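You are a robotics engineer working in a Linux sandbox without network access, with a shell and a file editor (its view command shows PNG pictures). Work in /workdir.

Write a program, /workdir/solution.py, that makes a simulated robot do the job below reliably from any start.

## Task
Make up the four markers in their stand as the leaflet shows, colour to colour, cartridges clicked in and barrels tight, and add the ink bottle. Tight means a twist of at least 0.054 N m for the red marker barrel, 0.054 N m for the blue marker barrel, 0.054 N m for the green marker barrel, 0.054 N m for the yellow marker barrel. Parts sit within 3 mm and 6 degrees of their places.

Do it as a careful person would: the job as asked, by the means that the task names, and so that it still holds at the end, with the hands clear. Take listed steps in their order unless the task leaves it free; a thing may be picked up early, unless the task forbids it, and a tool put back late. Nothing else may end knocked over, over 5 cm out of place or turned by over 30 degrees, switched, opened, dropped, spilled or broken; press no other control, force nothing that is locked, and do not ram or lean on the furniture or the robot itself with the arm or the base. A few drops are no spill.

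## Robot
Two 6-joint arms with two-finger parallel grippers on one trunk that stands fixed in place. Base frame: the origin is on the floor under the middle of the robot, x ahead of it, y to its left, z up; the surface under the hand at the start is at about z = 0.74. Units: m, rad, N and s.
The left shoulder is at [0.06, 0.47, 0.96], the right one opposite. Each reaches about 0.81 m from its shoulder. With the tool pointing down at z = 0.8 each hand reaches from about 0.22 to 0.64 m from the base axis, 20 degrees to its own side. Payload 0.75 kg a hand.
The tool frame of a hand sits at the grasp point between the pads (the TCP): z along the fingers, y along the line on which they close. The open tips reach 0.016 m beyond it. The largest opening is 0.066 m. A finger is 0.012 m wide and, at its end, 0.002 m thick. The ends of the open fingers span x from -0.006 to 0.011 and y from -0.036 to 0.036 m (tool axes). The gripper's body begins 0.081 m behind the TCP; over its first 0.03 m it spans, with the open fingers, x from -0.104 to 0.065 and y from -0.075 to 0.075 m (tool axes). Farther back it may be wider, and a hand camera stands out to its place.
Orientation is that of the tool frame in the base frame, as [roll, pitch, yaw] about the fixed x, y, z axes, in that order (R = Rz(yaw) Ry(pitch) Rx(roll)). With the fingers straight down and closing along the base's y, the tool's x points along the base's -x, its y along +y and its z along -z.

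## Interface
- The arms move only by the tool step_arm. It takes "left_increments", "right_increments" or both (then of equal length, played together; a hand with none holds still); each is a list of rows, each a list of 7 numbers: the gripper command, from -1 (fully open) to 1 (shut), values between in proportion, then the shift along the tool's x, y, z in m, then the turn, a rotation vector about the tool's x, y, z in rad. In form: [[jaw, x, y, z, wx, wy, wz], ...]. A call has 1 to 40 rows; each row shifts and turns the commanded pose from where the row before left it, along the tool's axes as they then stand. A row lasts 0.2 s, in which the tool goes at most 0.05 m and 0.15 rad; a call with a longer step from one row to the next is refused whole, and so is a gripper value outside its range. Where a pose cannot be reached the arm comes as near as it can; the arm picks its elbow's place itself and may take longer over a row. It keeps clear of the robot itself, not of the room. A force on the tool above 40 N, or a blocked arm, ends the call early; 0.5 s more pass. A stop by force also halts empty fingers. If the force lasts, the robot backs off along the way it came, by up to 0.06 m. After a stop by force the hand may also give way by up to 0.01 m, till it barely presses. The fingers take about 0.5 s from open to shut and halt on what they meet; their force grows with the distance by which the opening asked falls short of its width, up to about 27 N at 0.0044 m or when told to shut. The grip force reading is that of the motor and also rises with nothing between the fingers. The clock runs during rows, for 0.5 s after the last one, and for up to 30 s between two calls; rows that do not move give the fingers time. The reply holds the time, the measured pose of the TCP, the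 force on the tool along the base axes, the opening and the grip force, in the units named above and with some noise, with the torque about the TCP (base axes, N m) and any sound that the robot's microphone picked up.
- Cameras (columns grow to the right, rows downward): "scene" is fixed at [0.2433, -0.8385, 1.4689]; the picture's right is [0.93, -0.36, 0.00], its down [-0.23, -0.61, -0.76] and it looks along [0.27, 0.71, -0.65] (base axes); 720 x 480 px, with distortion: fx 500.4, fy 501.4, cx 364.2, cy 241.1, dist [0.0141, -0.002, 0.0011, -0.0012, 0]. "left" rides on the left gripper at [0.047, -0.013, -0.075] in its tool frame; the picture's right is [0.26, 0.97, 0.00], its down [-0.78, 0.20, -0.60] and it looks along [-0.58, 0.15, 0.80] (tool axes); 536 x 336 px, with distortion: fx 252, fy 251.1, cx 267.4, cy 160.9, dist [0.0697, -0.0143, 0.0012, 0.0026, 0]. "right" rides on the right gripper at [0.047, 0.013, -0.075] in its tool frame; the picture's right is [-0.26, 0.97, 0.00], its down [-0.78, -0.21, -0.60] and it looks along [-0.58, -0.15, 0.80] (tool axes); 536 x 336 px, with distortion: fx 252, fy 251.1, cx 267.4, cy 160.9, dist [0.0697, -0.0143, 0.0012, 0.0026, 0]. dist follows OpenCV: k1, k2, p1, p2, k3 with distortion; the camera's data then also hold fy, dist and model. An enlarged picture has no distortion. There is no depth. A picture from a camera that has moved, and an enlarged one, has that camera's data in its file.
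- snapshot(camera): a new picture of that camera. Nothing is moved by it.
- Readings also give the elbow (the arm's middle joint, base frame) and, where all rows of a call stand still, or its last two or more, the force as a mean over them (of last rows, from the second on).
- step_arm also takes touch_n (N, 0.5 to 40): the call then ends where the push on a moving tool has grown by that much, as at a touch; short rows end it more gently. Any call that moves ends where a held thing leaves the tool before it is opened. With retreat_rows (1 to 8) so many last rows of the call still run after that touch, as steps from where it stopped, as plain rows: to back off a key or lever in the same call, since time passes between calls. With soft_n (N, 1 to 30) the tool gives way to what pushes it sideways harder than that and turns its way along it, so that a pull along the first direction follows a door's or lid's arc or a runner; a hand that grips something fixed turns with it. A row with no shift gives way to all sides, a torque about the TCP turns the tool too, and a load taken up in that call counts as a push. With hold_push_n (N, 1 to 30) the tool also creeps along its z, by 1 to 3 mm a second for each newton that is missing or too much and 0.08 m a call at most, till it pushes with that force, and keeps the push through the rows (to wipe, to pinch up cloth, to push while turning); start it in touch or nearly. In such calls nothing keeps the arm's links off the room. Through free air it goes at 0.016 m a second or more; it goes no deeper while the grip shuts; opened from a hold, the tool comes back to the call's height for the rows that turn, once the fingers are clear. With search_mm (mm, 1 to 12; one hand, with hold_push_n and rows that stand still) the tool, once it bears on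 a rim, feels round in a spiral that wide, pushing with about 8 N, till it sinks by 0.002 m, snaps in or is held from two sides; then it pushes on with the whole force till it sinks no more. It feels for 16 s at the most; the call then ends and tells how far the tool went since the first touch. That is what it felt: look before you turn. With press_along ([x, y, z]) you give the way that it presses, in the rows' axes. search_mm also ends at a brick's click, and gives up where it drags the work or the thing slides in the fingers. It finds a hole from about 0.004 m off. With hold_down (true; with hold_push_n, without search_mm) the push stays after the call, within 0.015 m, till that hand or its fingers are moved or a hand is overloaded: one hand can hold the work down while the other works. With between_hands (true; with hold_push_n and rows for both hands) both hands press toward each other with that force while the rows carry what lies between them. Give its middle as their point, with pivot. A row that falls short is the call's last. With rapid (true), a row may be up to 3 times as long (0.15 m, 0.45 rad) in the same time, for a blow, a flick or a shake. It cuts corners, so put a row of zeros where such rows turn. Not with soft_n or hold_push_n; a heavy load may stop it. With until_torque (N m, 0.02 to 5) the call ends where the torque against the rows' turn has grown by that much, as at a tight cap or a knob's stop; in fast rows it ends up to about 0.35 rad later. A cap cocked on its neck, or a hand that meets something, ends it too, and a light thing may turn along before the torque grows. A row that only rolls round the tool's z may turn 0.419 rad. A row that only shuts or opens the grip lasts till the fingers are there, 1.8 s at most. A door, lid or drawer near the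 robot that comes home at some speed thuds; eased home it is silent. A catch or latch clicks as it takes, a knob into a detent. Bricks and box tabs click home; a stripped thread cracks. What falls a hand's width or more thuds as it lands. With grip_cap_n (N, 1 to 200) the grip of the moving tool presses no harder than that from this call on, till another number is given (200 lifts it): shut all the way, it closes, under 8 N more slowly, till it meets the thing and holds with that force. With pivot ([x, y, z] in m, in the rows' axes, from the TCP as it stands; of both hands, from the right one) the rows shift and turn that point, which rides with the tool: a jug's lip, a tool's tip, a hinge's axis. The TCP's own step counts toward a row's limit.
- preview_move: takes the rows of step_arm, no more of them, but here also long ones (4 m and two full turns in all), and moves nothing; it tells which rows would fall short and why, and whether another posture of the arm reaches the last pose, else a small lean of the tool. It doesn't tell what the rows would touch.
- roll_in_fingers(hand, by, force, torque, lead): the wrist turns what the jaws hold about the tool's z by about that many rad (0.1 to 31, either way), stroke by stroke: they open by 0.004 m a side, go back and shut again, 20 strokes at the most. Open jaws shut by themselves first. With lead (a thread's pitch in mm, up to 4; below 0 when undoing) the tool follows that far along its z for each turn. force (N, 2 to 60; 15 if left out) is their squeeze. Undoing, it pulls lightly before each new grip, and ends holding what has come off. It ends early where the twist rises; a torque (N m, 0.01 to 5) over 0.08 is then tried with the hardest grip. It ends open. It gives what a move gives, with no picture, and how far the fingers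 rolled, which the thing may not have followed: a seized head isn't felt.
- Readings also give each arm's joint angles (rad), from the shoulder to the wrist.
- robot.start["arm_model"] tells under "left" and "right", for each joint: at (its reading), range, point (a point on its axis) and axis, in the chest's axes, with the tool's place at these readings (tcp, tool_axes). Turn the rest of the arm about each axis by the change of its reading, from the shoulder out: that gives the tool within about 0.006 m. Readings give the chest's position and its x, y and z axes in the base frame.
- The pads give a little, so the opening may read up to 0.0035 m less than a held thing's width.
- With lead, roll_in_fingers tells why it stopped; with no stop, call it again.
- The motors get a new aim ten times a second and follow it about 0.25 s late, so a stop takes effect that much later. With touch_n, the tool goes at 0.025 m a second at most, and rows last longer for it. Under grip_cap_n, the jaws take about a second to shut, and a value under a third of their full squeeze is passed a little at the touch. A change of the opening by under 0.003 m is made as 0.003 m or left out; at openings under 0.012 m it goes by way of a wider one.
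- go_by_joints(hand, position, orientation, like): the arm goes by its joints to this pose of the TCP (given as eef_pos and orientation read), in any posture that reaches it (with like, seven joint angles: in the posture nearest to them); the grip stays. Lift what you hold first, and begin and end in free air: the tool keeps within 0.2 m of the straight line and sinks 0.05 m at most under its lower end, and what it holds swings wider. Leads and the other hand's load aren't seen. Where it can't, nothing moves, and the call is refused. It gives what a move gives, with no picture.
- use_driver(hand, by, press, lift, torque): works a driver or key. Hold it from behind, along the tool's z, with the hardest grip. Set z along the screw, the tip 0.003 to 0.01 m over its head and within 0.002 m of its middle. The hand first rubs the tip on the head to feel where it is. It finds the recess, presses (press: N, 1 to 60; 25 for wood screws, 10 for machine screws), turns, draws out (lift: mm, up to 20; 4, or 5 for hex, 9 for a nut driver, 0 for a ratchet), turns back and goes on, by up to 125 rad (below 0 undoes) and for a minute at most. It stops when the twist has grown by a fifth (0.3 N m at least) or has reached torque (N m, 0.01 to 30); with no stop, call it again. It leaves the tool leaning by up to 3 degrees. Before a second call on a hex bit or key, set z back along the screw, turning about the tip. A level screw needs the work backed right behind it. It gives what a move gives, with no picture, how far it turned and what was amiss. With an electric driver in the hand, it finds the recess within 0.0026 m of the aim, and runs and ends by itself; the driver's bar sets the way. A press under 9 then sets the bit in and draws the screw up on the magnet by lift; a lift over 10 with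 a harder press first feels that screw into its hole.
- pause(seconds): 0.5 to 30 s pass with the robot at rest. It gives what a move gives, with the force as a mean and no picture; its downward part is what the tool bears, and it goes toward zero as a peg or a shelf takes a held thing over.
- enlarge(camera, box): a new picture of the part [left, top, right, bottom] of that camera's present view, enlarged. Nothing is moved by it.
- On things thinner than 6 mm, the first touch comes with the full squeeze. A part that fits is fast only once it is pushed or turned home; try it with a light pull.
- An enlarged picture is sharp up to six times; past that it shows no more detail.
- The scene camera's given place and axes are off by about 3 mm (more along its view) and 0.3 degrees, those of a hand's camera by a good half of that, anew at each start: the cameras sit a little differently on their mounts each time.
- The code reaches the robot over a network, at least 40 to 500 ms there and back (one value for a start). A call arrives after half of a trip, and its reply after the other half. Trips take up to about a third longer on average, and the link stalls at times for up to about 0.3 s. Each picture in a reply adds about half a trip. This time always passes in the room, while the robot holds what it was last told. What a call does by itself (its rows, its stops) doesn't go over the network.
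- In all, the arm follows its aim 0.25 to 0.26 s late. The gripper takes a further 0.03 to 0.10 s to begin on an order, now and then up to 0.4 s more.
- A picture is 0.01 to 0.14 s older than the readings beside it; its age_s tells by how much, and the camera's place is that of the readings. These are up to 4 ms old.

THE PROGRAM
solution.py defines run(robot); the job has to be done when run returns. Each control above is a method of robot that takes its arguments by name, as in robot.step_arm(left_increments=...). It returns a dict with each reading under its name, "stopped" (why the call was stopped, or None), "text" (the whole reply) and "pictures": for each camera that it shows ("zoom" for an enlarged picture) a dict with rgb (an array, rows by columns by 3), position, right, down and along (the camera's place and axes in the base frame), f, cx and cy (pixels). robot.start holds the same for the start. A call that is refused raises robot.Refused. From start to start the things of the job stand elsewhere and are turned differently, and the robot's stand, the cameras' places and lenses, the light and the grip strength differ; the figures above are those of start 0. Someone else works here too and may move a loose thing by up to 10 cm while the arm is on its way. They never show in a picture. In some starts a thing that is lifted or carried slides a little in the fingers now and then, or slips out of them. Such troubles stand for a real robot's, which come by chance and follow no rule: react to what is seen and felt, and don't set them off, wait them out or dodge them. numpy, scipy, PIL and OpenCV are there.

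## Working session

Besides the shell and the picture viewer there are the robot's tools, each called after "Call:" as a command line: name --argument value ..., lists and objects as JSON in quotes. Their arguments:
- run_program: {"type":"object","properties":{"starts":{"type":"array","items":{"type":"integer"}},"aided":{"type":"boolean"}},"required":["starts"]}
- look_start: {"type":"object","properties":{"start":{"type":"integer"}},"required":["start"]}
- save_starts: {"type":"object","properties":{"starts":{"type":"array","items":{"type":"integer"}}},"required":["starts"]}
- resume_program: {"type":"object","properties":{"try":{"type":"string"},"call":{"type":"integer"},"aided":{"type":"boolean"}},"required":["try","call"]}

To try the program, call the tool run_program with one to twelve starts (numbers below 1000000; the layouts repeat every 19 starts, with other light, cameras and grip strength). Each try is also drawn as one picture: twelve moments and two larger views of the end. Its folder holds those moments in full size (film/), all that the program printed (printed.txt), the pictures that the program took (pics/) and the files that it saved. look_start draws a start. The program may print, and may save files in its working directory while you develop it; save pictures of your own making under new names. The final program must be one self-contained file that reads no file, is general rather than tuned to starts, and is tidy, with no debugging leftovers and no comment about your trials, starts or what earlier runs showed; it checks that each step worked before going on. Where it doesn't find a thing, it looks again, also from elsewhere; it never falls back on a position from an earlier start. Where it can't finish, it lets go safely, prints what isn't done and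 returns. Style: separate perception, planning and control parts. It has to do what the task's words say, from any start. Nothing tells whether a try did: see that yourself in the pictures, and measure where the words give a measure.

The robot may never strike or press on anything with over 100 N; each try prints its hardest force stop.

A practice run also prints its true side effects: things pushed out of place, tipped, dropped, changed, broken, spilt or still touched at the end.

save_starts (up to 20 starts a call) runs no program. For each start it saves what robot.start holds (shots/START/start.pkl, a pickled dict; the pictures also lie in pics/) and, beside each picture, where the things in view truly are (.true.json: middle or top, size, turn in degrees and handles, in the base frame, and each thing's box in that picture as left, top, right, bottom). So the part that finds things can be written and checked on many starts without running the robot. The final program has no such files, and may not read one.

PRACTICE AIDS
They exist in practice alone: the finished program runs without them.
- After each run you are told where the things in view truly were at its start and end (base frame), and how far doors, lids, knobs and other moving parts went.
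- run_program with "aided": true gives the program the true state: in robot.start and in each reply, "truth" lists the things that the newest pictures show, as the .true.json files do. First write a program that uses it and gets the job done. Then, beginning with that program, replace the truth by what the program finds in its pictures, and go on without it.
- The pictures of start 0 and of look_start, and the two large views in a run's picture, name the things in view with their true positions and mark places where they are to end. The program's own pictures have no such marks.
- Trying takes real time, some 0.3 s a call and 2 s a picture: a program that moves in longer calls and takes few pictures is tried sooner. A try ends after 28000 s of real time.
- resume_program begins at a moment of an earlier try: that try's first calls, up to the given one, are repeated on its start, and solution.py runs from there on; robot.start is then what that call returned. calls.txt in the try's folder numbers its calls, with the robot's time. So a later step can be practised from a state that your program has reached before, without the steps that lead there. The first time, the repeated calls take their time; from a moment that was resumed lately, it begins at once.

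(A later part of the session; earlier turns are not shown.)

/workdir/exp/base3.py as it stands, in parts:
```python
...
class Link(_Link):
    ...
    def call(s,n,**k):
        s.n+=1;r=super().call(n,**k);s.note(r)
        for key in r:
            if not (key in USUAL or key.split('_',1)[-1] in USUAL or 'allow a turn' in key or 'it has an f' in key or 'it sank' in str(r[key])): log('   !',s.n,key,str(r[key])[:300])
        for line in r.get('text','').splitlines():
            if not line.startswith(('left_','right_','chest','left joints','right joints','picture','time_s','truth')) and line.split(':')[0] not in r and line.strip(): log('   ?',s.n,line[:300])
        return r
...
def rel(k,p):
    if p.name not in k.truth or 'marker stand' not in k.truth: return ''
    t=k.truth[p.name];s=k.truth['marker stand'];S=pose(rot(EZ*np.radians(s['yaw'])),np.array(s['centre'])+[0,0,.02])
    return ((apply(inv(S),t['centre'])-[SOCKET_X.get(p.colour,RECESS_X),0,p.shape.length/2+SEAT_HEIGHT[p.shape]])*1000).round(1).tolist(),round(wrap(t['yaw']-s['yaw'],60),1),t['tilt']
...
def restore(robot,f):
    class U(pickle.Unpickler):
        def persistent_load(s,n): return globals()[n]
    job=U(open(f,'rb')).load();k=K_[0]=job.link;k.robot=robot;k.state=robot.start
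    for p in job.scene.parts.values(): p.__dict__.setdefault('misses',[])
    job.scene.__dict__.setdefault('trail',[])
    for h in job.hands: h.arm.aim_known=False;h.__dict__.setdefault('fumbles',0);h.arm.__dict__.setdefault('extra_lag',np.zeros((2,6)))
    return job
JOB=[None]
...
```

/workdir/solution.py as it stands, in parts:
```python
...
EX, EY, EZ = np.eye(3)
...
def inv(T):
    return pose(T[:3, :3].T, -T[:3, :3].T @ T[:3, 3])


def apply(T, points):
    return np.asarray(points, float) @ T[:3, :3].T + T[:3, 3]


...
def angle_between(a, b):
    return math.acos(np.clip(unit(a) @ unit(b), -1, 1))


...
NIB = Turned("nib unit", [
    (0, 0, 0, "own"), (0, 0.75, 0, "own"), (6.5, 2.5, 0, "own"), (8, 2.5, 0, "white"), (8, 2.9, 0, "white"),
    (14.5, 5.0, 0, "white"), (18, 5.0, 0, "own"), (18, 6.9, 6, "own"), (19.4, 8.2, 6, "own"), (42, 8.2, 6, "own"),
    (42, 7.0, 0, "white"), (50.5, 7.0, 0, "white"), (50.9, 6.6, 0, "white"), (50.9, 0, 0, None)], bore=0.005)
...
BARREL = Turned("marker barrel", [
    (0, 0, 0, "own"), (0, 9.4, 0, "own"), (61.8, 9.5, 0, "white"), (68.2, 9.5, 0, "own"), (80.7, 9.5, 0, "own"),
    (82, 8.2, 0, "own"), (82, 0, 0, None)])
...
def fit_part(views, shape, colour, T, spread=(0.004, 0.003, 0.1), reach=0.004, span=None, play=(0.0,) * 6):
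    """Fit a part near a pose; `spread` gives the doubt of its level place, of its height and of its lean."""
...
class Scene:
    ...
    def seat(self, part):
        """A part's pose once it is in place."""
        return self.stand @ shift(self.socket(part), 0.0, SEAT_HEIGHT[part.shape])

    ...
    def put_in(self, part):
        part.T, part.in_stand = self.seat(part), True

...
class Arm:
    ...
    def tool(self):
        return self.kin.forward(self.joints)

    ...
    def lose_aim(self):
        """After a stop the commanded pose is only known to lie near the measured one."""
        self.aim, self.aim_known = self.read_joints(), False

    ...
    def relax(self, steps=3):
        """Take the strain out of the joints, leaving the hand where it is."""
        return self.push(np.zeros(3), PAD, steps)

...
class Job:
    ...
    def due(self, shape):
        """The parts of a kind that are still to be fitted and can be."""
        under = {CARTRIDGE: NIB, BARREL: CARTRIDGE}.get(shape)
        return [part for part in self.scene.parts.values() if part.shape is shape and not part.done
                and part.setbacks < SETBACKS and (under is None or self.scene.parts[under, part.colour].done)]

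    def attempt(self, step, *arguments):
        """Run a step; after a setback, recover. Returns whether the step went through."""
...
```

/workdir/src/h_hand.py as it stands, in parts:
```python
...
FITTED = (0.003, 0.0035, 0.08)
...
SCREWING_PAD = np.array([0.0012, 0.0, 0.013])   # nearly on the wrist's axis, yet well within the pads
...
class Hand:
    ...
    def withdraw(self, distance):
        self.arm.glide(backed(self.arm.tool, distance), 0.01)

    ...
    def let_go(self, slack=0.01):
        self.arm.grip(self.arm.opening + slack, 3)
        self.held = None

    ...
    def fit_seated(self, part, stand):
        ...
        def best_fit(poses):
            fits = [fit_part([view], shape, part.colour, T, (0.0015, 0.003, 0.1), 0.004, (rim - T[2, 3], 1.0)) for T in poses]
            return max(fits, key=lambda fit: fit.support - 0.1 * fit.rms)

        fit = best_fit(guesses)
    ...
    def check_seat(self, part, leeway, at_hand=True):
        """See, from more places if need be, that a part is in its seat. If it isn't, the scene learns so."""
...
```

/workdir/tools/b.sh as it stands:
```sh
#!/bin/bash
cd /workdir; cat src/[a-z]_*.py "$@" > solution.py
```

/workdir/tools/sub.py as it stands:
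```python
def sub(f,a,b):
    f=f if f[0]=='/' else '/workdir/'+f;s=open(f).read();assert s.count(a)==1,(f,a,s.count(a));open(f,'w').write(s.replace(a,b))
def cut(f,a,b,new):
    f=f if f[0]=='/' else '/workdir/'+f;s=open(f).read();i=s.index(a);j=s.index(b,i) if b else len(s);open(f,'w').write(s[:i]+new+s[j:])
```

```bash
cd /workdir && python3 - <<'E'
exec(open('/workdir/tools/sub.py').read())
sub('src/h_hand.py','''            fits = [fit_part([view], shape, part.colour, T, (0.0015, 0.003, 0.1), 0.004, (rim - T[2, 3], 1.0)) for T in poses]
''','''            fits = [fit_part([view], shape, part.colour, T, (0.0015, 0.003, 0.1), 0.004, (rim - T[2, 3], 1.0))
                    for T in poses]
''')
E
cat > exp/g6.py <<'E'
def run(robot):
    job=JOB[0]=restore(robot,'/workdir/runs/058_start77/state_green_marker_barrel.pkl');sc=job.scene;k=job.link;h=job.right;arm=h.arm
    p=sc.parts[BARREL,'yellow'];sc.put_in(p);arm.jaw=1.0
    for x in job.hands: x.arm.lose_aim()
    def peek(tag):
        k.call('snapshot',camera='scene');k.call('snapshot',camera='right')
        print(tag,rel(k,p),rel(k,sc.parts[NIB,'yellow']),apply(inv(sc.seat(p))@arm.tool,SCREWING_PAD).round(4),round(math.degrees(angle_between(arm.tool[:3,2],-EZ)),1),arm.opening)
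    peek('held');arm.relax();peek('relaxed');h.let_go();peek('open');h.withdraw(.05);peek('withdrawn')
    def check(): job.current=p;h.check_seat(p,FITTED);p.done=True
    job.attempt(check)
    for _ in range(3):
        if job.due(BARREL): job.attempt(job.advance,job.due(BARREL));peek('advance')
E
tools/b.sh exp/base3.py exp/g6.py && python3 -c "import ast;ast.parse(open('solution.py').read())"
```

```text
(no output)
```

Call:
resume_program --try "058_start77" --call 1342 --aided true

```text
start 77: the program ran to its end; ended at 2629 s after 106 calls; force stops 0; side effects: none; picture: runs/059_start77/film.png
truly, at the start (base frame, m): marker stand middle [0.489, 0.055, 0.76], turned 7.0 degrees; red nib unit middle [0.412, 0.44, 0.756], turned 45.0 degrees; blue nib unit middle [0.325, 0.358, 0.749], turned 106.0 degrees; green nib unit middle [0.452, 0.365, 0.756], turned -179.0 degrees; yellow nib unit middle [0.374, 0.369, 0.756], turned -6.0 degrees; ink bottle middle [0.522, -0.402, 0.779], turned 159.0 degrees; red ink cartridge middle [0.561, 0.324, 0.779], turned -90.0 degrees; red marker barrel middle [0.493, -0.342, 0.789], turned -87.0 degrees; blue ink cartridge middle [0.561, 0.44, 0.779], turned -90.0 degrees; blue marker barrel middle [0.488, -0.253, 0.789], turned -87.0 degrees; green ink cartridge middle [0.561, 0.266, 0.779], turned -90.0 degrees; green marker barrel middle [0.403, -0.257, 0.789], turned -87.0 degrees; yellow ink cartridge middle [0.561, 0.382, 0.779], turned -90.0 degrees; yellow marker barrel middle [0.408, -0.347, 0.789], turned -87.0 degrees; parts board middle [0.506, 0.355, 0.753], turned -90.0 degrees; parts board middle [0.507, -0.322, 0.752], turned -87.0 degrees
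truly, at the end (base frame, m): marker stand middle [0.424, -0.077, 0.76], turned -44.0 degrees; red nib unit middle [0.35, -0.004, 0.775], turned 136.0 degrees; blue nib unit middle [0.387, -0.041, 0.775], turned -104.0 degrees; green nib unit middle [0.424, -0.077, 0.775], turned 77.0 degrees; yellow nib unit middle [0.579, -0.063, 0.749], turned 33.0 degrees; ink bottle middle [0.518, -0.414, 0.779], turned 162.0 degrees; red ink cartridge middle [0.35, -0.004, 0.823], turned -118.0 degrees; red marker barrel middle [0.35, -0.004, 0.833], turned 151.0 degrees; blue ink cartridge middle [0.387, -0.041, 0.823], turned -89.0 degrees; blue marker barrel middle [0.387, -0.041, 0.833], turned 69.0 degrees; green ink cartridge middle [0.424, -0.077, 0.823], turned -98.0 degrees; green marker barrel middle [0.424, -0.077, 0.833], turned -151.0 degrees; yellow ink cartridge middle [0.605, -0.103, 0.749], turned -147.0 degrees; yellow marker barrel middle [0.611, -0.111, 0.749], turned -146.0 degrees; parts board middle [0.5, -0.335, 0.752], turned -84.0 degrees; marker set leaflet middle [0.817, 0.02, 0.873], turned -90.0 degrees
held ([0.9, -1.2, -0.0], 10.0, 1) ([0.6, -0.3, 0.5], -10.0, 1) [-0.0011 -0.003   0.0694] 2.0 0.0178
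relaxed ([0.9, -1.2, 1.0], 10.0, 1) ([0.6, -0.3, 0.5], -9.0, 1) [-0.0012 -0.0034  0.0698] 1.9 0.0178
open ([-0.8, 1.4, 2.0], 19.0, 2) ([0.6, -0.3, 1.5], -1.0, 2) [-0.0011 -0.0034  0.0703] 1.9 0.0276
withdrawn ([132.1, 26.3, -83.0], -13.0, 90) ([90.2, 66.4, -26.5], -13.0, 90) [ 0.0002 -0.0032  0.1328] 3.1 0.0276
setback: the yellow marker barrel doesn't show in its seat
   at call 1261
advance ([132.1, 26.3, -84.0], -12.0, 90) ([89.4, 65.2, -26.5], -13.0, 90) [ 0.0266 -0.0393  0.2175] 33.6 0.0658
setback: there is no way to take the yellow marker barrel
   at call 1332
advance ([106.1, 105.4, -84.0], 18.0, 90) ([49.8, 117.7, -26.5], 17.0, 90) [-0.0544 -0.0329  0.1684] 28.0 0.0658
advance ([106.1, 105.4, -84.0], 18.0, 90) ([49.8, 117.7, -26.5], 17.0, 90) [0.115  0.056  0.2191] 33.9 0.0658
```

```bash
cd /workdir && ls && wc -l src/*.py && cat exp/g6.py && cat tools/b.sh
```

```text
exp
final_052.py
pics
runs
shots
solution.py
src
src_040
src_044
src_045
src_048
src_049
src_050
src_051
src_052
src_058
start0
tools
v
   264 src/a_geom.py
   189 src/b_edges.py
   193 src/c_shapes.py
   299 src/d_find.py
    59 src/e_calib.py
   581 src/f_plan.py
   243 src/f_shove.py
   319 src/g_control.py
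   535 src/h_hand.py
   367 src/i_job.py
  3049 total
def run(robot):
    job=JOB[0]=restore(robot,'/workdir/runs/058_start77/state_green_marker_barrel.pkl');sc=job.scene;k=job.link;h=job.right;arm=h.arm
    p=sc.parts[BARREL,'yellow'];sc.put_in(p);arm.jaw=1.0
    for x in job.hands: x.arm.lose_aim()
    def peek(tag):
        k.call('snapshot',camera='scene');k.call('snapshot',camera='right')
        print(tag,rel(k,p),rel(k,sc.parts[NIB,'yellow']),apply(inv(sc.seat(p))@arm.tool,SCREWING_PAD).round(4),round(math.degrees(angle_between(arm.tool[:3,2],-EZ)),1),arm.opening)
    peek('held');arm.relax();peek('relaxed');h.let_go();peek('open');h.withdraw(.05);peek('withdrawn')
    def check(): job.current=p;h.check_seat(p,FITTED);p.done=True
    job.attempt(check)
    for _ in range(3):
        if job.due(BARREL): job.attempt(job.advance,job.due(BARREL));peek('advance')
#!/bin/bash
cd /workdir; cat src/[a-z]_*.py "$@" > solution.py
```

```bash
cd /workdir && cat src/h_hand.py
```

```text
# ======================================================================
# Control: an arm at work in the scene, looking, taking and putting
# ======================================================================

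GENTLE_GRIP, FULL_GRIP = 5, 200
FUMBLES = 3   # setbacks with one grasp, before the part is laid down to be taken anew
SUNK = {NIB: 0.031, CARTRIDGE: 0.010, BARREL: 0.0, BOTTLE: 0.013}   # the height up to which a seated part is hidden
# How far over its seat, beside it and aslant a part may appear: once it is fitted, and when it has only been put in.
FITTED = (0.003, 0.0035, 0.08)
PUT_IN = {NIB: FITTED, CARTRIDGE: (0.004, 0.006, 0.15), BARREL: (0.014, 0.008, 0.2), BOTTLE: FITTED}
ASKEW = 0.12   # the lean from which a marker has to be set upright before its barrel is turned
PROBES = np.vstack([np.zeros((2, 3)), 0.001 * ring(3), 0.0015 * ring(3, math.pi / 3)])   # where to try for a hole
SCREWING_PAD = np.array([0.0012, 0.0, 0.013])   # nearly on the wrist's axis, yet well within the pads
WRIST_SWEEP = 2.7
TIGHT, TIGHT_ENOUGH = 0.22, 0.17   # N m at the wrist's motor, which also has up to 0.11 N m of friction to overcome


class Hand:
    """An arm with its camera in the scene. `held` is the part in its fingers, `grasp` that part's pose in the tool."""

    def __init__(self, arm, scene):
        self.arm, self.kin, self.scene = arm, arm.kin, scene
        self.side = float(np.sign(arm.kin.shoulder[1]))
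        self.held = self.grasp = self.partner = None
        self.fumbles = 0   # setbacks with the present grasp

    # ---- getting about

    def points(self):
        points = hand_points(self.arm.opening)
        return points if self.held is None else np.vstack([points, apply(self.grasp, self.held.shape.hull())])

    def go(self, goal):
        """Go through free air to a tool pose or to joint angles."""
        q = self.kin.inverse(goal) if goal.ndim == 2 else goal
        others = arm_points(self.partner.kin, self.partner.arm.joints, self.partner.points())
        stations = None if q is None else route(self.kin, self.scene, self.arm.joints, q, self.points(), others)
        if stations is None:
            raise Trouble(f"no free way for the {self.arm.name} arm")
        self.arm.swing(*stations)

    def rest_joints(self):
        return self.kin.inverse(pose(pointing(0.0), [0.3, self.side * 0.55, 1.0]))

    def parked(self):
        return effort(self.rest_joints(), self.arm.joints) < 0.25

    def park(self):
        if not self.parked():
            self.go(self.rest_joints())

    def withdraw(self, distance):
        self.arm.glide(backed(self.arm.tool, distance), 0.01)

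    def retreat(self):
        """Get into free air from wherever the hand is: empty fingers back off if there is room, else it rises."""
        arm = self.arm
        self.still_holds()
        arm.relax()
        if not self.held and arm.jaw == 1 and arm.opening > 0.004:
            self.let_go()
        here, points = arm.tool, self.points()
        needed = min(self.scene.clearance(apply(here, points)), 0.01) - 0.002
        for move, distance in itertools.product([raised] if self.held else [backed, raised], (0.06, 0.04, 0.02)):
            path = [move(here, distance * k / 3) for k in (1, 2, 3)]
            free = move is raised or all(self.scene.clearance(apply(T, points)) > needed for T in path)
            if free and self.kin.inverse(path[-1]) is not None:
                arm.glide(path[-1], 0.008)
                return

    # ---- looking

    def best_lookout(self, poses, points):
        """Of some tool poses, the free one that shows the most of some points; earlier ones win a tie."""
        hand, scores = self.points(), []
        for rank, T in enumerate(poses):
            free = self.kin.inverse(T, 0.03) is not None and self.scene.clearance(apply(T, hand)) > 0.012
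            scores.append(in_sight(self.arm.blank_view(T), points) - 0.01 * rank if free else -math.inf)
        if max(scores) < 0:
            raise Trouble("no free place to look from")
        return poses[int(np.argmax(scores))]

    def look_at(self, target, distance=0.28, unlike=(), slant=0.0):
        """A picture of a place from the handiest viewpoint at about a slant that isn't near any in `unlike`."""
        if not self.held and self.arm.jaw > -1:
            self.arm.grip(FULL_OPENING)
        options = viewpoints(self.kin, self.arm.mount, self.scene, target, [distance, 1.3 * distance], self.points())
        if not options:
            return None
        here = self.arm.joints

        def cost(q):
            eye = (self.kin.forward(q) @ self.arm.mount)[:3, 3]
            likeness_of_views = sum(max(0.0, 1 - norm(eye - view.frame[:3, 3]) / 0.15) for view in unlike)
            off_slant = abs(angle_between(eye - target, EZ) - slant)
            return effort(q, here) + 8 * norm(eye - target) + 3 * likeness_of_views + 3 * off_slant

        self.go(min(options, key=cost))
        view = self.arm.look()
        return hiding(view, [(self.held.shape, view.tool @ self.grasp)]) if self.held else view

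    def sightings(self, count=7):
        """See the stand from very different postures; the same pictures show the camera's seat and its white."""
        arm, views = self.arm, []
        options = viewpoints(self.kin, arm.mount, self.scene, self.scene.stand[:3, 3], (0.23, 0.3, 0.38), self.points())
        for q in varied_tour(options, arm.joints, count) if options else []:
            self.go(q)
            views.append(arm.look())
        if views:
            arm.mount, arm.white = camera_mount(views, arm.given_mount), np.median([view.white for view in views], 0)
        for view in views:
            arm.corrected(view).white = arm.white
            dbg("calib", view, None, None)
        return views, [Sighting(self.kin, view, fit) for view in views for fit in [find_stand(view)] if fit]

    def stand_in(self, view, wider=None):
        """The stand's exact pose in a picture, where it has to be about where it was; the scene learns of it.

        A close look builds on the pose in a `wider` one from nearby, which has to do if little of the stand shows.
        """
        scene = self.scene
        prior, slack = (scene.stand, 0.006) if wider is None else (wider, 0.003)
        things = [(part.shape, part.T) for part in scene.things() if part.in_stand]
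        things += [(self.held.shape, view.tool @ self.grasp)] if self.held else []
        reach = slack * view.focal[0] / norm(view.frame[:3, 3] - prior[:3, 3])
        fit = fit_outline([hiding(view, things)], lambda eye: stand_outline(eye, scene.filled()), prior,
                          [slack, slack, 0.002, 0.008, 0.008, 5 * slack], (2 * reach + 4, reach + 3, 4, 3, 2))
        dbg("stand", view, fit, prior)
        if wider is not None and fit.tried < 40:
            return wider
        if fit.support < 0.55 or fit.count < 15:
            raise Trouble("the stand isn't where it was")
        scene.put_stand(fit.T)
        return fit.T

    def view_stand(self, tool):
        """A picture of the stand from a little above and behind a tool pose, with the hand turned much as it is there."""
        ahead = unit((tool @ self.arm.mount)[:3, 2] * [1, 1, 0])
        poses = [pose(rot(np.cross(EZ, ahead) * dip) @ tool[:3, :3], tool[:3, 3] + EZ * up - ahead * back)
                 for dip in (0.0, 0.3, 0.6) for up in (0.03, 0.05, 0.015) for back in (0.0, 0.04, 0.08, 0.12)]
        marks = apply(self.scene.stand, [[x, y, 0] for x in np.linspace(-0.12, 0.12, 7) for y in (-0.035, 0.0, 0.035)])
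        best = self.best_lookout(poses, marks)
        if in_sight(self.arm.blank_view(best), marks) > 0.15:
            self.go(best)
            view = self.arm.look()
        else:
            view = self.look_at(self.scene.stand[:3, 3], 0.24)
        if view is None:
            raise Trouble("no free place to look from")
        return view

    def still_holds(self):
        """Whether a part is between the fingers; one that has slipped out is to be looked for under them."""
        if self.held and self.arm.opening < 0.004:
            self.held.last_seen, self.held = apply(self.arm.tool, PAD), None
        return self.held is not None

    def holds_poorly(self):
        """Whether the part is only caught by the pads' edge, where it won't stay."""
        return norm(apply(inv(self.grasp), PAD)[:2]) > self.held.shape.radius + 0.0015

    def check_held(self, nudged=False):
        """See how the held part sits in the fingers."""
        part, arm = self.held, self.arm
        if not self.still_holds():
            raise Trouble(f"the {part.name} isn't in the fingers")
        view = arm.look(apply(arm.tool @ self.grasp, part.shape.hull(0.01)), 4.0)
        fit = find_held(view, part.shape, part.colour, self.grasp, nudged)
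        dbg("held", view, fit, view.tool @ self.grasp, part)
        grasp = inv(view.tool) @ fit.T
        if fit.support > 0.55:
            self.grasp = grasp
        elif fit.support < 0.25 or norm(grasp[:3, 3] - self.grasp[:3, 3]) > 0.003:
            raise Trouble(f"the {part.name} isn't held as it should be")

    def inspect(self, part, tool):
        """Look closely at a loose part and its neighbours, with the hand turned as it will take it.

        Returns whether the part is about as it was thought to be.
        """
        arm, scene = self.arm, self.scene
        around = apply(part.T, part.shape.hull(0.008))
        offsets = [(x, 0.0, -back) for back in (0.06, 0.09, 0.13) for x in (0.02, 0.0, 0.04)]
        self.go(self.best_lookout([tool @ shift(*offset) for offset in offsets], around))
        view = arm.look(apply(part.T, part.shape.hull(0.03)), 3.0)
        fits = [refit_part(view, part.shape, part.colour, part.T, (0.005, 0.003, 0.08), 0.005)]
        if fits[0].support < 0.85:
            fits += find_parts(view, part.shape, part.colour, scene.floor, lambda point: norm(point - part.middle) < 0.1)
        fit = max(fits, key=lambda fit: fit.support * fit.count ** 0.25)
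        dbg("inspect", view, fit, part.T, part)
        if fit.support < 0.6:
            part.lose()
            raise Trouble(f"the {part.name} isn't where it was")
        as_thought = all(norm(apply(fit.T, end) - apply(part.T, end)) < 0.018 for end in (0 * EZ, part.shape.length * EZ))
        scene.rest(part, fit.T, close=as_thought)
        for other in scene.things():
            if other is not part and not other.in_stand and norm(other.middle - part.middle) < 0.08:
                fit = fit_part([view], other.shape, other.colour, other.T, (0.004, 0.001, 0.02), 0.005)
                if fit.support > 0.6 and fit.count > 20:
                    scene.rest(other, fit.T)
        scene.add_collars(find_collars(view, scene.on_board))
        return as_thought

    # ---- taking and letting go

    def take(self, part, pick):
        """Close in along the fingers, pinch the part and lift it."""
        arm, tool = self.arm, pick.tool
        arm.grip(pick.opening)
        self.go(backed(tool, 0.04))
        arm.glide(backed(tool, 0.02), 0.01)
        arm.settle(backed(tool, 0.02), PAD)
        sheathed = part.shape is CARTRIDGE and part.upright
        if sheathed:   # come to it from below, so that no joint has to reverse while it is drawn out of its collar
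            arm.glide(raised(tool, -0.005), 0.006)
            arm.glide(tool, 0.006)
            arm.settle(tool, PAD, 0.001, 0.004, 0.04, free=False)
        else:
            arm.glide(raised(tool, 0.007), 0.006)
            arm.lower(tool, PAD)
        gap = arm.gap_to(tool, PAD)[:3]
        dbg("take", arm, tool)
        leeway = 0.004 + 0.001 * min(part.setbacks, 2)   # the floor may stop them a little early, the part only much earlier
        if norm(gap[:2]) > leeway or abs(gap[2]) > max(leeway + 0.002 * sheathed, 0.8 * part.shape.radius):
            raise Trouble(f"the fingers didn't get to the {part.name}")
        if not sheathed and gap[2] < -0.002:
            arm.relax()
        arm.grip(0.0, 2, grip_cap_n=GENTLE_GRIP if pick.leave is not None else FULL_GRIP)
        dbg("shut", arm, tool)
        self.held, self.grasp, self.fumbles = part, inv(arm.tool) @ part.T, 0
        if part.upright and part.shape in (CARTRIDGE, BARREL) and self.scene.on_board(part.middle):
            self.scene.add_collars([pose(p=part.T[:3, 3])])   # its collar or peg stays behind
        part.lose()
        up = raised(arm.tool, GRIPS[part.shape][3])
        arm.glide(up, 0.006)
        dbg("lifted", arm, up)

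    def receive(self):
        """Take over the part that the other hand holds."""
        giver, arm, part = self.partner, self.arm, self.partner.held
        for _ in range(3):   # the part may shift in the fingers on the way
            given = giver.grasp
            way = best_handover(giver.kin, self.kin, self.scene, part, given)
            if way is None:
                giver.fumbles = FUMBLES
                raise Trouble(f"the {part.name} can't be handed over as it is held")
            giver.go(way[1])
            giver.check_held()
            change = untwist(inv(given) @ giver.grasp)
            if norm(change[:3]) < 0.003 and norm(change[3:]) < 0.14:
                break
        T, grasp = giver.arm.tool @ giver.grasp, way[2]
        arm.grip(2 * part.shape.radius + MEETING_SLACK)
        self.go(backed(T @ inv(grasp), 0.08))
        for back in (0.04, 0.022):
            arm.glide(backed(T @ inv(grasp), back), 0.01)
            view = arm.look(apply(T, part.shape.hull(0.008)), 4.0)
            view.hidden = np.maximum(view.hidden, finger_mask(view, giver.arm.tool, giver.arm.opening))
            fit = find_offered(view, part.shape, part.colour, T)
            dbg("meet", view, fit, T, part)
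            if fit.support > 0.5:
                T = fit.T
        tool = T @ inv(grasp)
        arm.settle(backed(tool, 0.02), PAD, vertical=0.0015)
        arm.glide(tool, 0.006)
        if norm(arm.settle(tool, PAD, 0.001, 0.001, 0.04, free=False)) < 0.004:
            arm.grip(0.0, 2, grip_cap_n=FULL_GRIP)
        dbg("received", arm, tool)
        if not 0.004 < arm.opening < 2 * part.shape.radius + 0.004:
            raise Trouble(f"the {arm.name} hand didn't get hold of the {part.name}")
        self.held, self.grasp, self.fumbles = part, inv(arm.tool) @ T, 0
        giver.let_go()
        giver.withdraw(0.07)
        self.check_held()

    def put_down(self, T):
        """Leave the held part on the table or a board."""
        part, arm, tool = self.held, self.arm, raised(T, 0.0007) @ inv(self.grasp)
        self.go(raised(tool, 0.03))
        arm.glide(raised(tool, 0.008), 0.006)
        arm.lower(tool, PAD, 0.002, 0.009)
        left = arm.tool @ self.grasp
        self.let_go()
        self.scene.rest(part, left)
        self.withdraw(0.03)

    def let_go(self, slack=0.01):
        self.arm.grip(self.arm.opening + slack, 3)
        self.held = None

    # ---- sliding the stand

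    def shove(self, stroke):
        arm, (start, touch, end) = self.arm, stroke.tools(stroke.R)
        arm.grip(0.0, grip_cap_n=GENTLE_GRIP)
        self.go(raised(start, 0.05))
        over = raised(start, STAND_TOP + 0.008 - stroke.start[2])
        arm.glide(over, 0.008)
        arm.settle(over, FINGERTIP, 0.0015, turn=0.04)
        arm.glide(start, 0.005)
        dbg("down", arm, start)
        arm.drag(end, FINGERTIP, 4.0 if stroke.in_hole else 0.0)
        self.scene.put_stand(stroke.stand)
        free = pose(p=start[:3, 3] - touch[:3, 3]) @ arm.tool
        arm.glide(free, 0.008)
        arm.glide(raised(free, 0.06), 0.01)

    # ---- putting a part into the stand

    def approach_seat(self):
        """Bring the held part to over its seat. Returns the stand's pose, and the seated part's in the stand's frame."""
        part, scene = self.held, self.scene
        seating = best_seating(self.kin, scene, part, self.grasp)
        if seating is None:
            raise Trouble(f"the {part.name} can't be put in as it is held")
        place = inv(scene.stand) @ seating[1] @ self.grasp
        stand = self.stand_in(self.view_stand(raised(seating[1], HOVER[part.shape])))
        self.go(raised(stand @ place, HOVER[part.shape] + RUN_UP) @ inv(self.grasp))
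        return stand, place

    def align(self, stand, place, nudged):
        """See the held part, start downward and see the stand. Returns the tool's pose with the part seated."""
        before = self.grasp
        self.check_held(nudged)
        if self.held.shape is CARTRIDGE and not nudged:
            self.grasp = steadied(before, self.grasp, self.arm.mount[:3, 3])
        height = (self.arm.tool @ self.grasp)[2, 3] - (stand @ place)[2, 3]
        self.arm.glide(raised(stand @ place, height - RUN_UP) @ inv(self.grasp), 0.005)
        return self.stand_in(self.arm.look(), stand) @ place @ inv(self.grasp)

    def foot(self):
        """The point of the tool at which the held part meets the rim of its seat."""
        return apply(self.grasp, EZ * (NIB_POINT if self.held.shape is NIB else 0.0))

    def probe(self, seated):
        """Steer the held part down toward a pose. Returns whether it got past the rim that it has to clear."""
        arm, shape, foot = self.arm, self.held.shape, self.foot()
        if -arm.gap_to(seated, foot)[2] > RIM[shape] + 0.02:
            arm.glide(raised(seated, RIM[shape] + 0.013), 0.005)
        past = arm.lower(raised(seated, PAST_RIM[shape]), foot, RIM[shape] - PAST_RIM[shape] - 0.002, 0.012)
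        dbg("probe", arm, seated, foot)
        return "snap" in arm.link.heard or (past and norm(arm.gap_to(seated, foot)[:2]) < 0.006)

    def misjudged(self, seated):
        """How far off the seat was taken to be: a rim that is met early lies nearer along the camera's line of sight."""
        early = -self.arm.gap_to(seated, self.foot())[2] - RIM[self.held.shape]
        sight = self.arm.tool[:3, :3] @ (self.arm.mount[:3, 3] - self.foot())
        return sight / sight[2] * (early + 0.001) if 0.0005 < early < 0.005 else np.zeros(3)

    def insert(self):
        """Put the held part into its seat, feeling for the way in, and let go of it."""
        part, arm, (stand, place), felt = self.held, self.arm, self.approach_seat(), np.zeros(3)
        arm.link.heard = ""
        for attempt, aside in enumerate(PROBES):
            seated = pose(p=felt) @ self.align(stand, place, attempt > 0)
            if self.probe(pose(p=aside) @ seated) and self.still_holds():
                break
            if self.still_holds() and not felt.any():
                felt = self.misjudged(seated)
            arm.glide(raised(seated, 0.018 - arm.gap_to(seated, PAD)[2]), 0.005)
            if not self.still_holds():
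                raise Trouble(f"the {part.name} isn't in the fingers")
            if self.holds_poorly():
                self.fumbles = FUMBLES
                raise Trouble(f"the {part.name} is working its way out of the fingers")
        else:
            part.misses.append(seated[:3, :3])
            raise Trouble(f"the {part.name} didn't go in")
        if part.shape is BARREL:   # on to the nib's neck, from where turning takes it on; lifting would raise the nib too
            arm.glide(raised(seated, 0.022), 0.005)
            arm.lower(raised(seated, 0.005), self.foot(), 0.002, 0.009)
            dbg("neck", arm, seated, self.foot())
        part.clicked = "snap" in arm.link.heard
        arm.relax()
        self.let_go()
        self.scene.put_in(part)
        self.withdraw(0.05)

    def fit_seated(self, part, stand):
        """A part's pose at its seat, by an enlarged picture from where the hand is and sees the stand at a pose."""
        scene, shape, seat = self.scene, part.shape, self.scene.seat(part)
        view = self.arm.look(apply(seat, shape.hull(0.03)), 3.0)
        view.frame = scene.stand @ inv(stand) @ view.frame
        eye = view.frame[:3, 3]
        view = hiding(view, [(other.shape, other.T) for other in scene.things() if other.colour != part.colour
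                             and other.in_stand and norm(other.T[:2, 3] - eye[:2]) < norm(seat[:2, 3] - eye[:2])])
        guesses = [raised(turned(seat, roll), up) for up in (0.0, 0.005, 0.011)
                   for roll in np.radians([0, 30] if shape is NIB else [0])]
        guesses += [seat @ pose(rot(0.16 * way), EZ * 0.003) for way in ring(4) if shape is BOTTLE]
        rim = seat[2, 3] + SUNK[shape]

        def best_fit(poses):
            fits = [fit_part([view], shape, part.colour, T, (0.0015, 0.003, 0.1), 0.004, (rim - T[2, 3], 1.0))
                    for T in poses]
            return max(fits, key=lambda fit: fit.support - 0.1 * fit.rms)

        fit = best_fit(guesses)
        if shape is BARREL and fit.support < 0.6:
            fit = best_fit(guesses + leaning_poses(view, shape, part.colour, seat, -SEAT_HEIGHT[BARREL]))
        dbg("seat", view, fit, seat, part)
        return fit

    def check_seat(self, part, leeway, at_hand=True):
        """See, from more places if need be, that a part is in its seat. If it isn't, the scene learns so."""
        scene, views, sightings = self.scene, [], []
        for attempt in range(3 if at_hand else 4):
            if at_hand and attempt == 0:
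                view = self.view_stand(raised(self.arm.tool, -0.02))
            else:
                view = self.look_at(apply(scene.stand, [scene.socket(part) / 2, 0.0, 0.03]), 0.24, views, 0.9)
            if view is None:
                break
            views.append(view)
            fit = self.fit_seated(part, self.stand_in(view))
            if fit.support > 0.45 and fit.count >= 15:
                sightings.append((fit.support * fit.count, fit.T, scene.misplacement(part, fit.T)))
                if fit.count >= 45 and np.all(sightings[-1][2] < leeway):
                    return
        if not sightings:
            part.lose()
            raise Trouble(f"the {part.name} doesn't show in its seat")
        _, seen, misplacement = best_of(sightings)
        if np.any(misplacement > leeway):
            part.done = False
            if part.shape is BARREL and misplacement[0] < PUT_IN[BARREL][0] and misplacement[2] > ASKEW:
                part.T = seen
            elif np.any(misplacement > PUT_IN[part.shape]):
                part.T, part.in_stand = seen, False
            raise Trouble(f"the {part.name} isn't down in its seat")

    # ---- fastening a part that is in its seat

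    def come_down_on(self, part, height, pad, wrist=None):
        """Bring the open fingers round the top of a seated part, along its axis. Returns the tool's pose there."""
        arm, scene, here = self.arm, self.scene, self.arm.joints
        options = picks(self.kin, scene, part, 0, height)
        if not options:
            raise Trouble(f"the {part.name} is out of reach")
        pick = max(options, key=lambda pick: pick.merit - effort(self.kin.inverse(pick.tool), here))
        spin = 0.0 if wrist is None else wrist - self.kin.sense * self.kin.inverse(pick.tool)[5]
        place = inv(scene.stand) @ turned(pick.tool @ pose(p=PAD), spin) @ pose(p=-pad)
        arm.grip(pick.width + 0.012)
        tool = self.stand_in(self.view_stand(raised(scene.stand @ place, 0.02))) @ place
        self.go(backed(tool, 0.04))
        arm.glide(backed(tool, 0.022), 0.008)
        arm.settle(backed(tool, 0.022), pad)
        arm.glide(tool, 0.006)
        arm.settle(tool, pad, free=False)
        dbg("above", arm, tool)
        return tool

    def close_on(self, part):
        self.arm.grip(0.0, 2, grip_cap_n=FULL_GRIP)
        if abs(self.arm.opening - 2 * part.shape.radius + 0.0012) > 0.003:
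            part.lose()
            raise Trouble(f"the fingers didn't close on the {part.name}")

    def click_in(self, part):
        """Press a cartridge into its nib, harder and harder, until it is heard to snap."""
        arm = self.arm
        tool = self.come_down_on(part, 0.054, PAD)
        self.close_on(part)
        arm.link.heard = ""
        for force in (6, 10, 14, 18, 22, 26):
            arm.push(-EZ * force, PAD, 3, 2)
            dbg(f"push {force}", arm, tool)
            if "snap" in arm.link.heard or arm.tool[2, 3] < tool[2, 3] - 0.012:
                break
        part.clicked = "snap" in arm.link.heard
        arm.relax()
        self.let_go()
        self.withdraw(0.05)
        if not part.clicked:
            raise Trouble(f"the {part.name} didn't click")

    def straighten(self, part):
        """Pinch a marker that leans in its socket and bring its top over the socket; it swivels between the pads."""
        arm, scene = self.arm, self.scene
        top, goal = (apply(T, EZ * GRIPS[BARREL][0]) for T in (part.T, scene.seat(part)))
        tools = [(pose(pointing(heading(top - goal), tilt, spin), top) @ pose(p=-PAD), abs(tilt))
                 for tilt in (0.0, -0.3, 0.3, -0.6, 0.6) for spin in (0.0, math.pi)]
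        options = [try_pick(self.kin, scene, part, tool, 2 * BARREL.radius, cost, scene.alike(part)) for tool, cost in tools]
        pick = best_pick(filter(None, options))
        if pick is None:
            part.in_stand = False
            raise Trouble(f"the {part.name} can't be set upright where it is")
        arm.grip(pick.opening)
        self.go(backed(pick.tool, 0.04))
        arm.settle(backed(pick.tool, 0.04), PAD)
        arm.glide(pick.tool, 0.006)
        arm.grip(0.0, 2, grip_cap_n=GENTLE_GRIP)
        dbg("pinched", arm, pick.tool)
        arm.glide(pose(p=(goal - top) * [1, 1, 0]) @ pick.tool, 0.003)
        arm.relax()
        self.let_go()
        scene.put_in(part)
        self.withdraw(0.05)
        self.check_seat(part, PUT_IN[BARREL])

    def tightened(self):
        """Twist on in small steps; whether what the fingers hold stands up to the full twist, or to all they can give."""
        felt = [0.0]
        for _ in range(14):
            self.arm.roll(0.012, 0.1, 3)
            felt.append(self.arm.twist_felt())
            dbg("twist", round(felt[-1], 3))
            if np.mean(felt[-2:]) > TIGHT:
                return True
        return np.mean(felt[-6:]) > TIGHT_ENOUGH

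    def screw_on(self, part):
        """Turn a barrel stroke by stroke until it is tight."""
        arm, sense, tight = self.arm, self.kin.sense, False
        tool = self.come_down_on(part, 0.068, SCREWING_PAD, -WRIST_SWEEP)
        for _ in range(8):
            self.close_on(part)
            arm.push(-EZ * 2.0, SCREWING_PAD)
            while not tight and sense * arm.joints[5] < WRIST_SWEEP - 0.2:
                ran = arm.roll(WRIST_SWEEP - sense * arm.joints[5], 0.1, until_torque=0.12)
                dbg("rolled", arm, tool);dbg("twist", round(arm.twist_felt(), 3))
                tight = (not ran or arm.twist_felt() > 0.1) and self.tightened()
                if arm.opening < 0.012:
                    raise Trouble(f"the {part.name} slipped from the fingers")
            arm.relax()
            self.let_go()
            if tight:
                break
            arm.roll(-WRIST_SWEEP - sense * arm.joints[5], 0.14)
            arm.settle(tool, SCREWING_PAD, 0.001, turn=0.05, free=False)
        dbg("screwed", _, tight)
        self.withdraw(0.05)
        if not tight:
            raise Trouble(f"the {part.name} didn't get tight")
```

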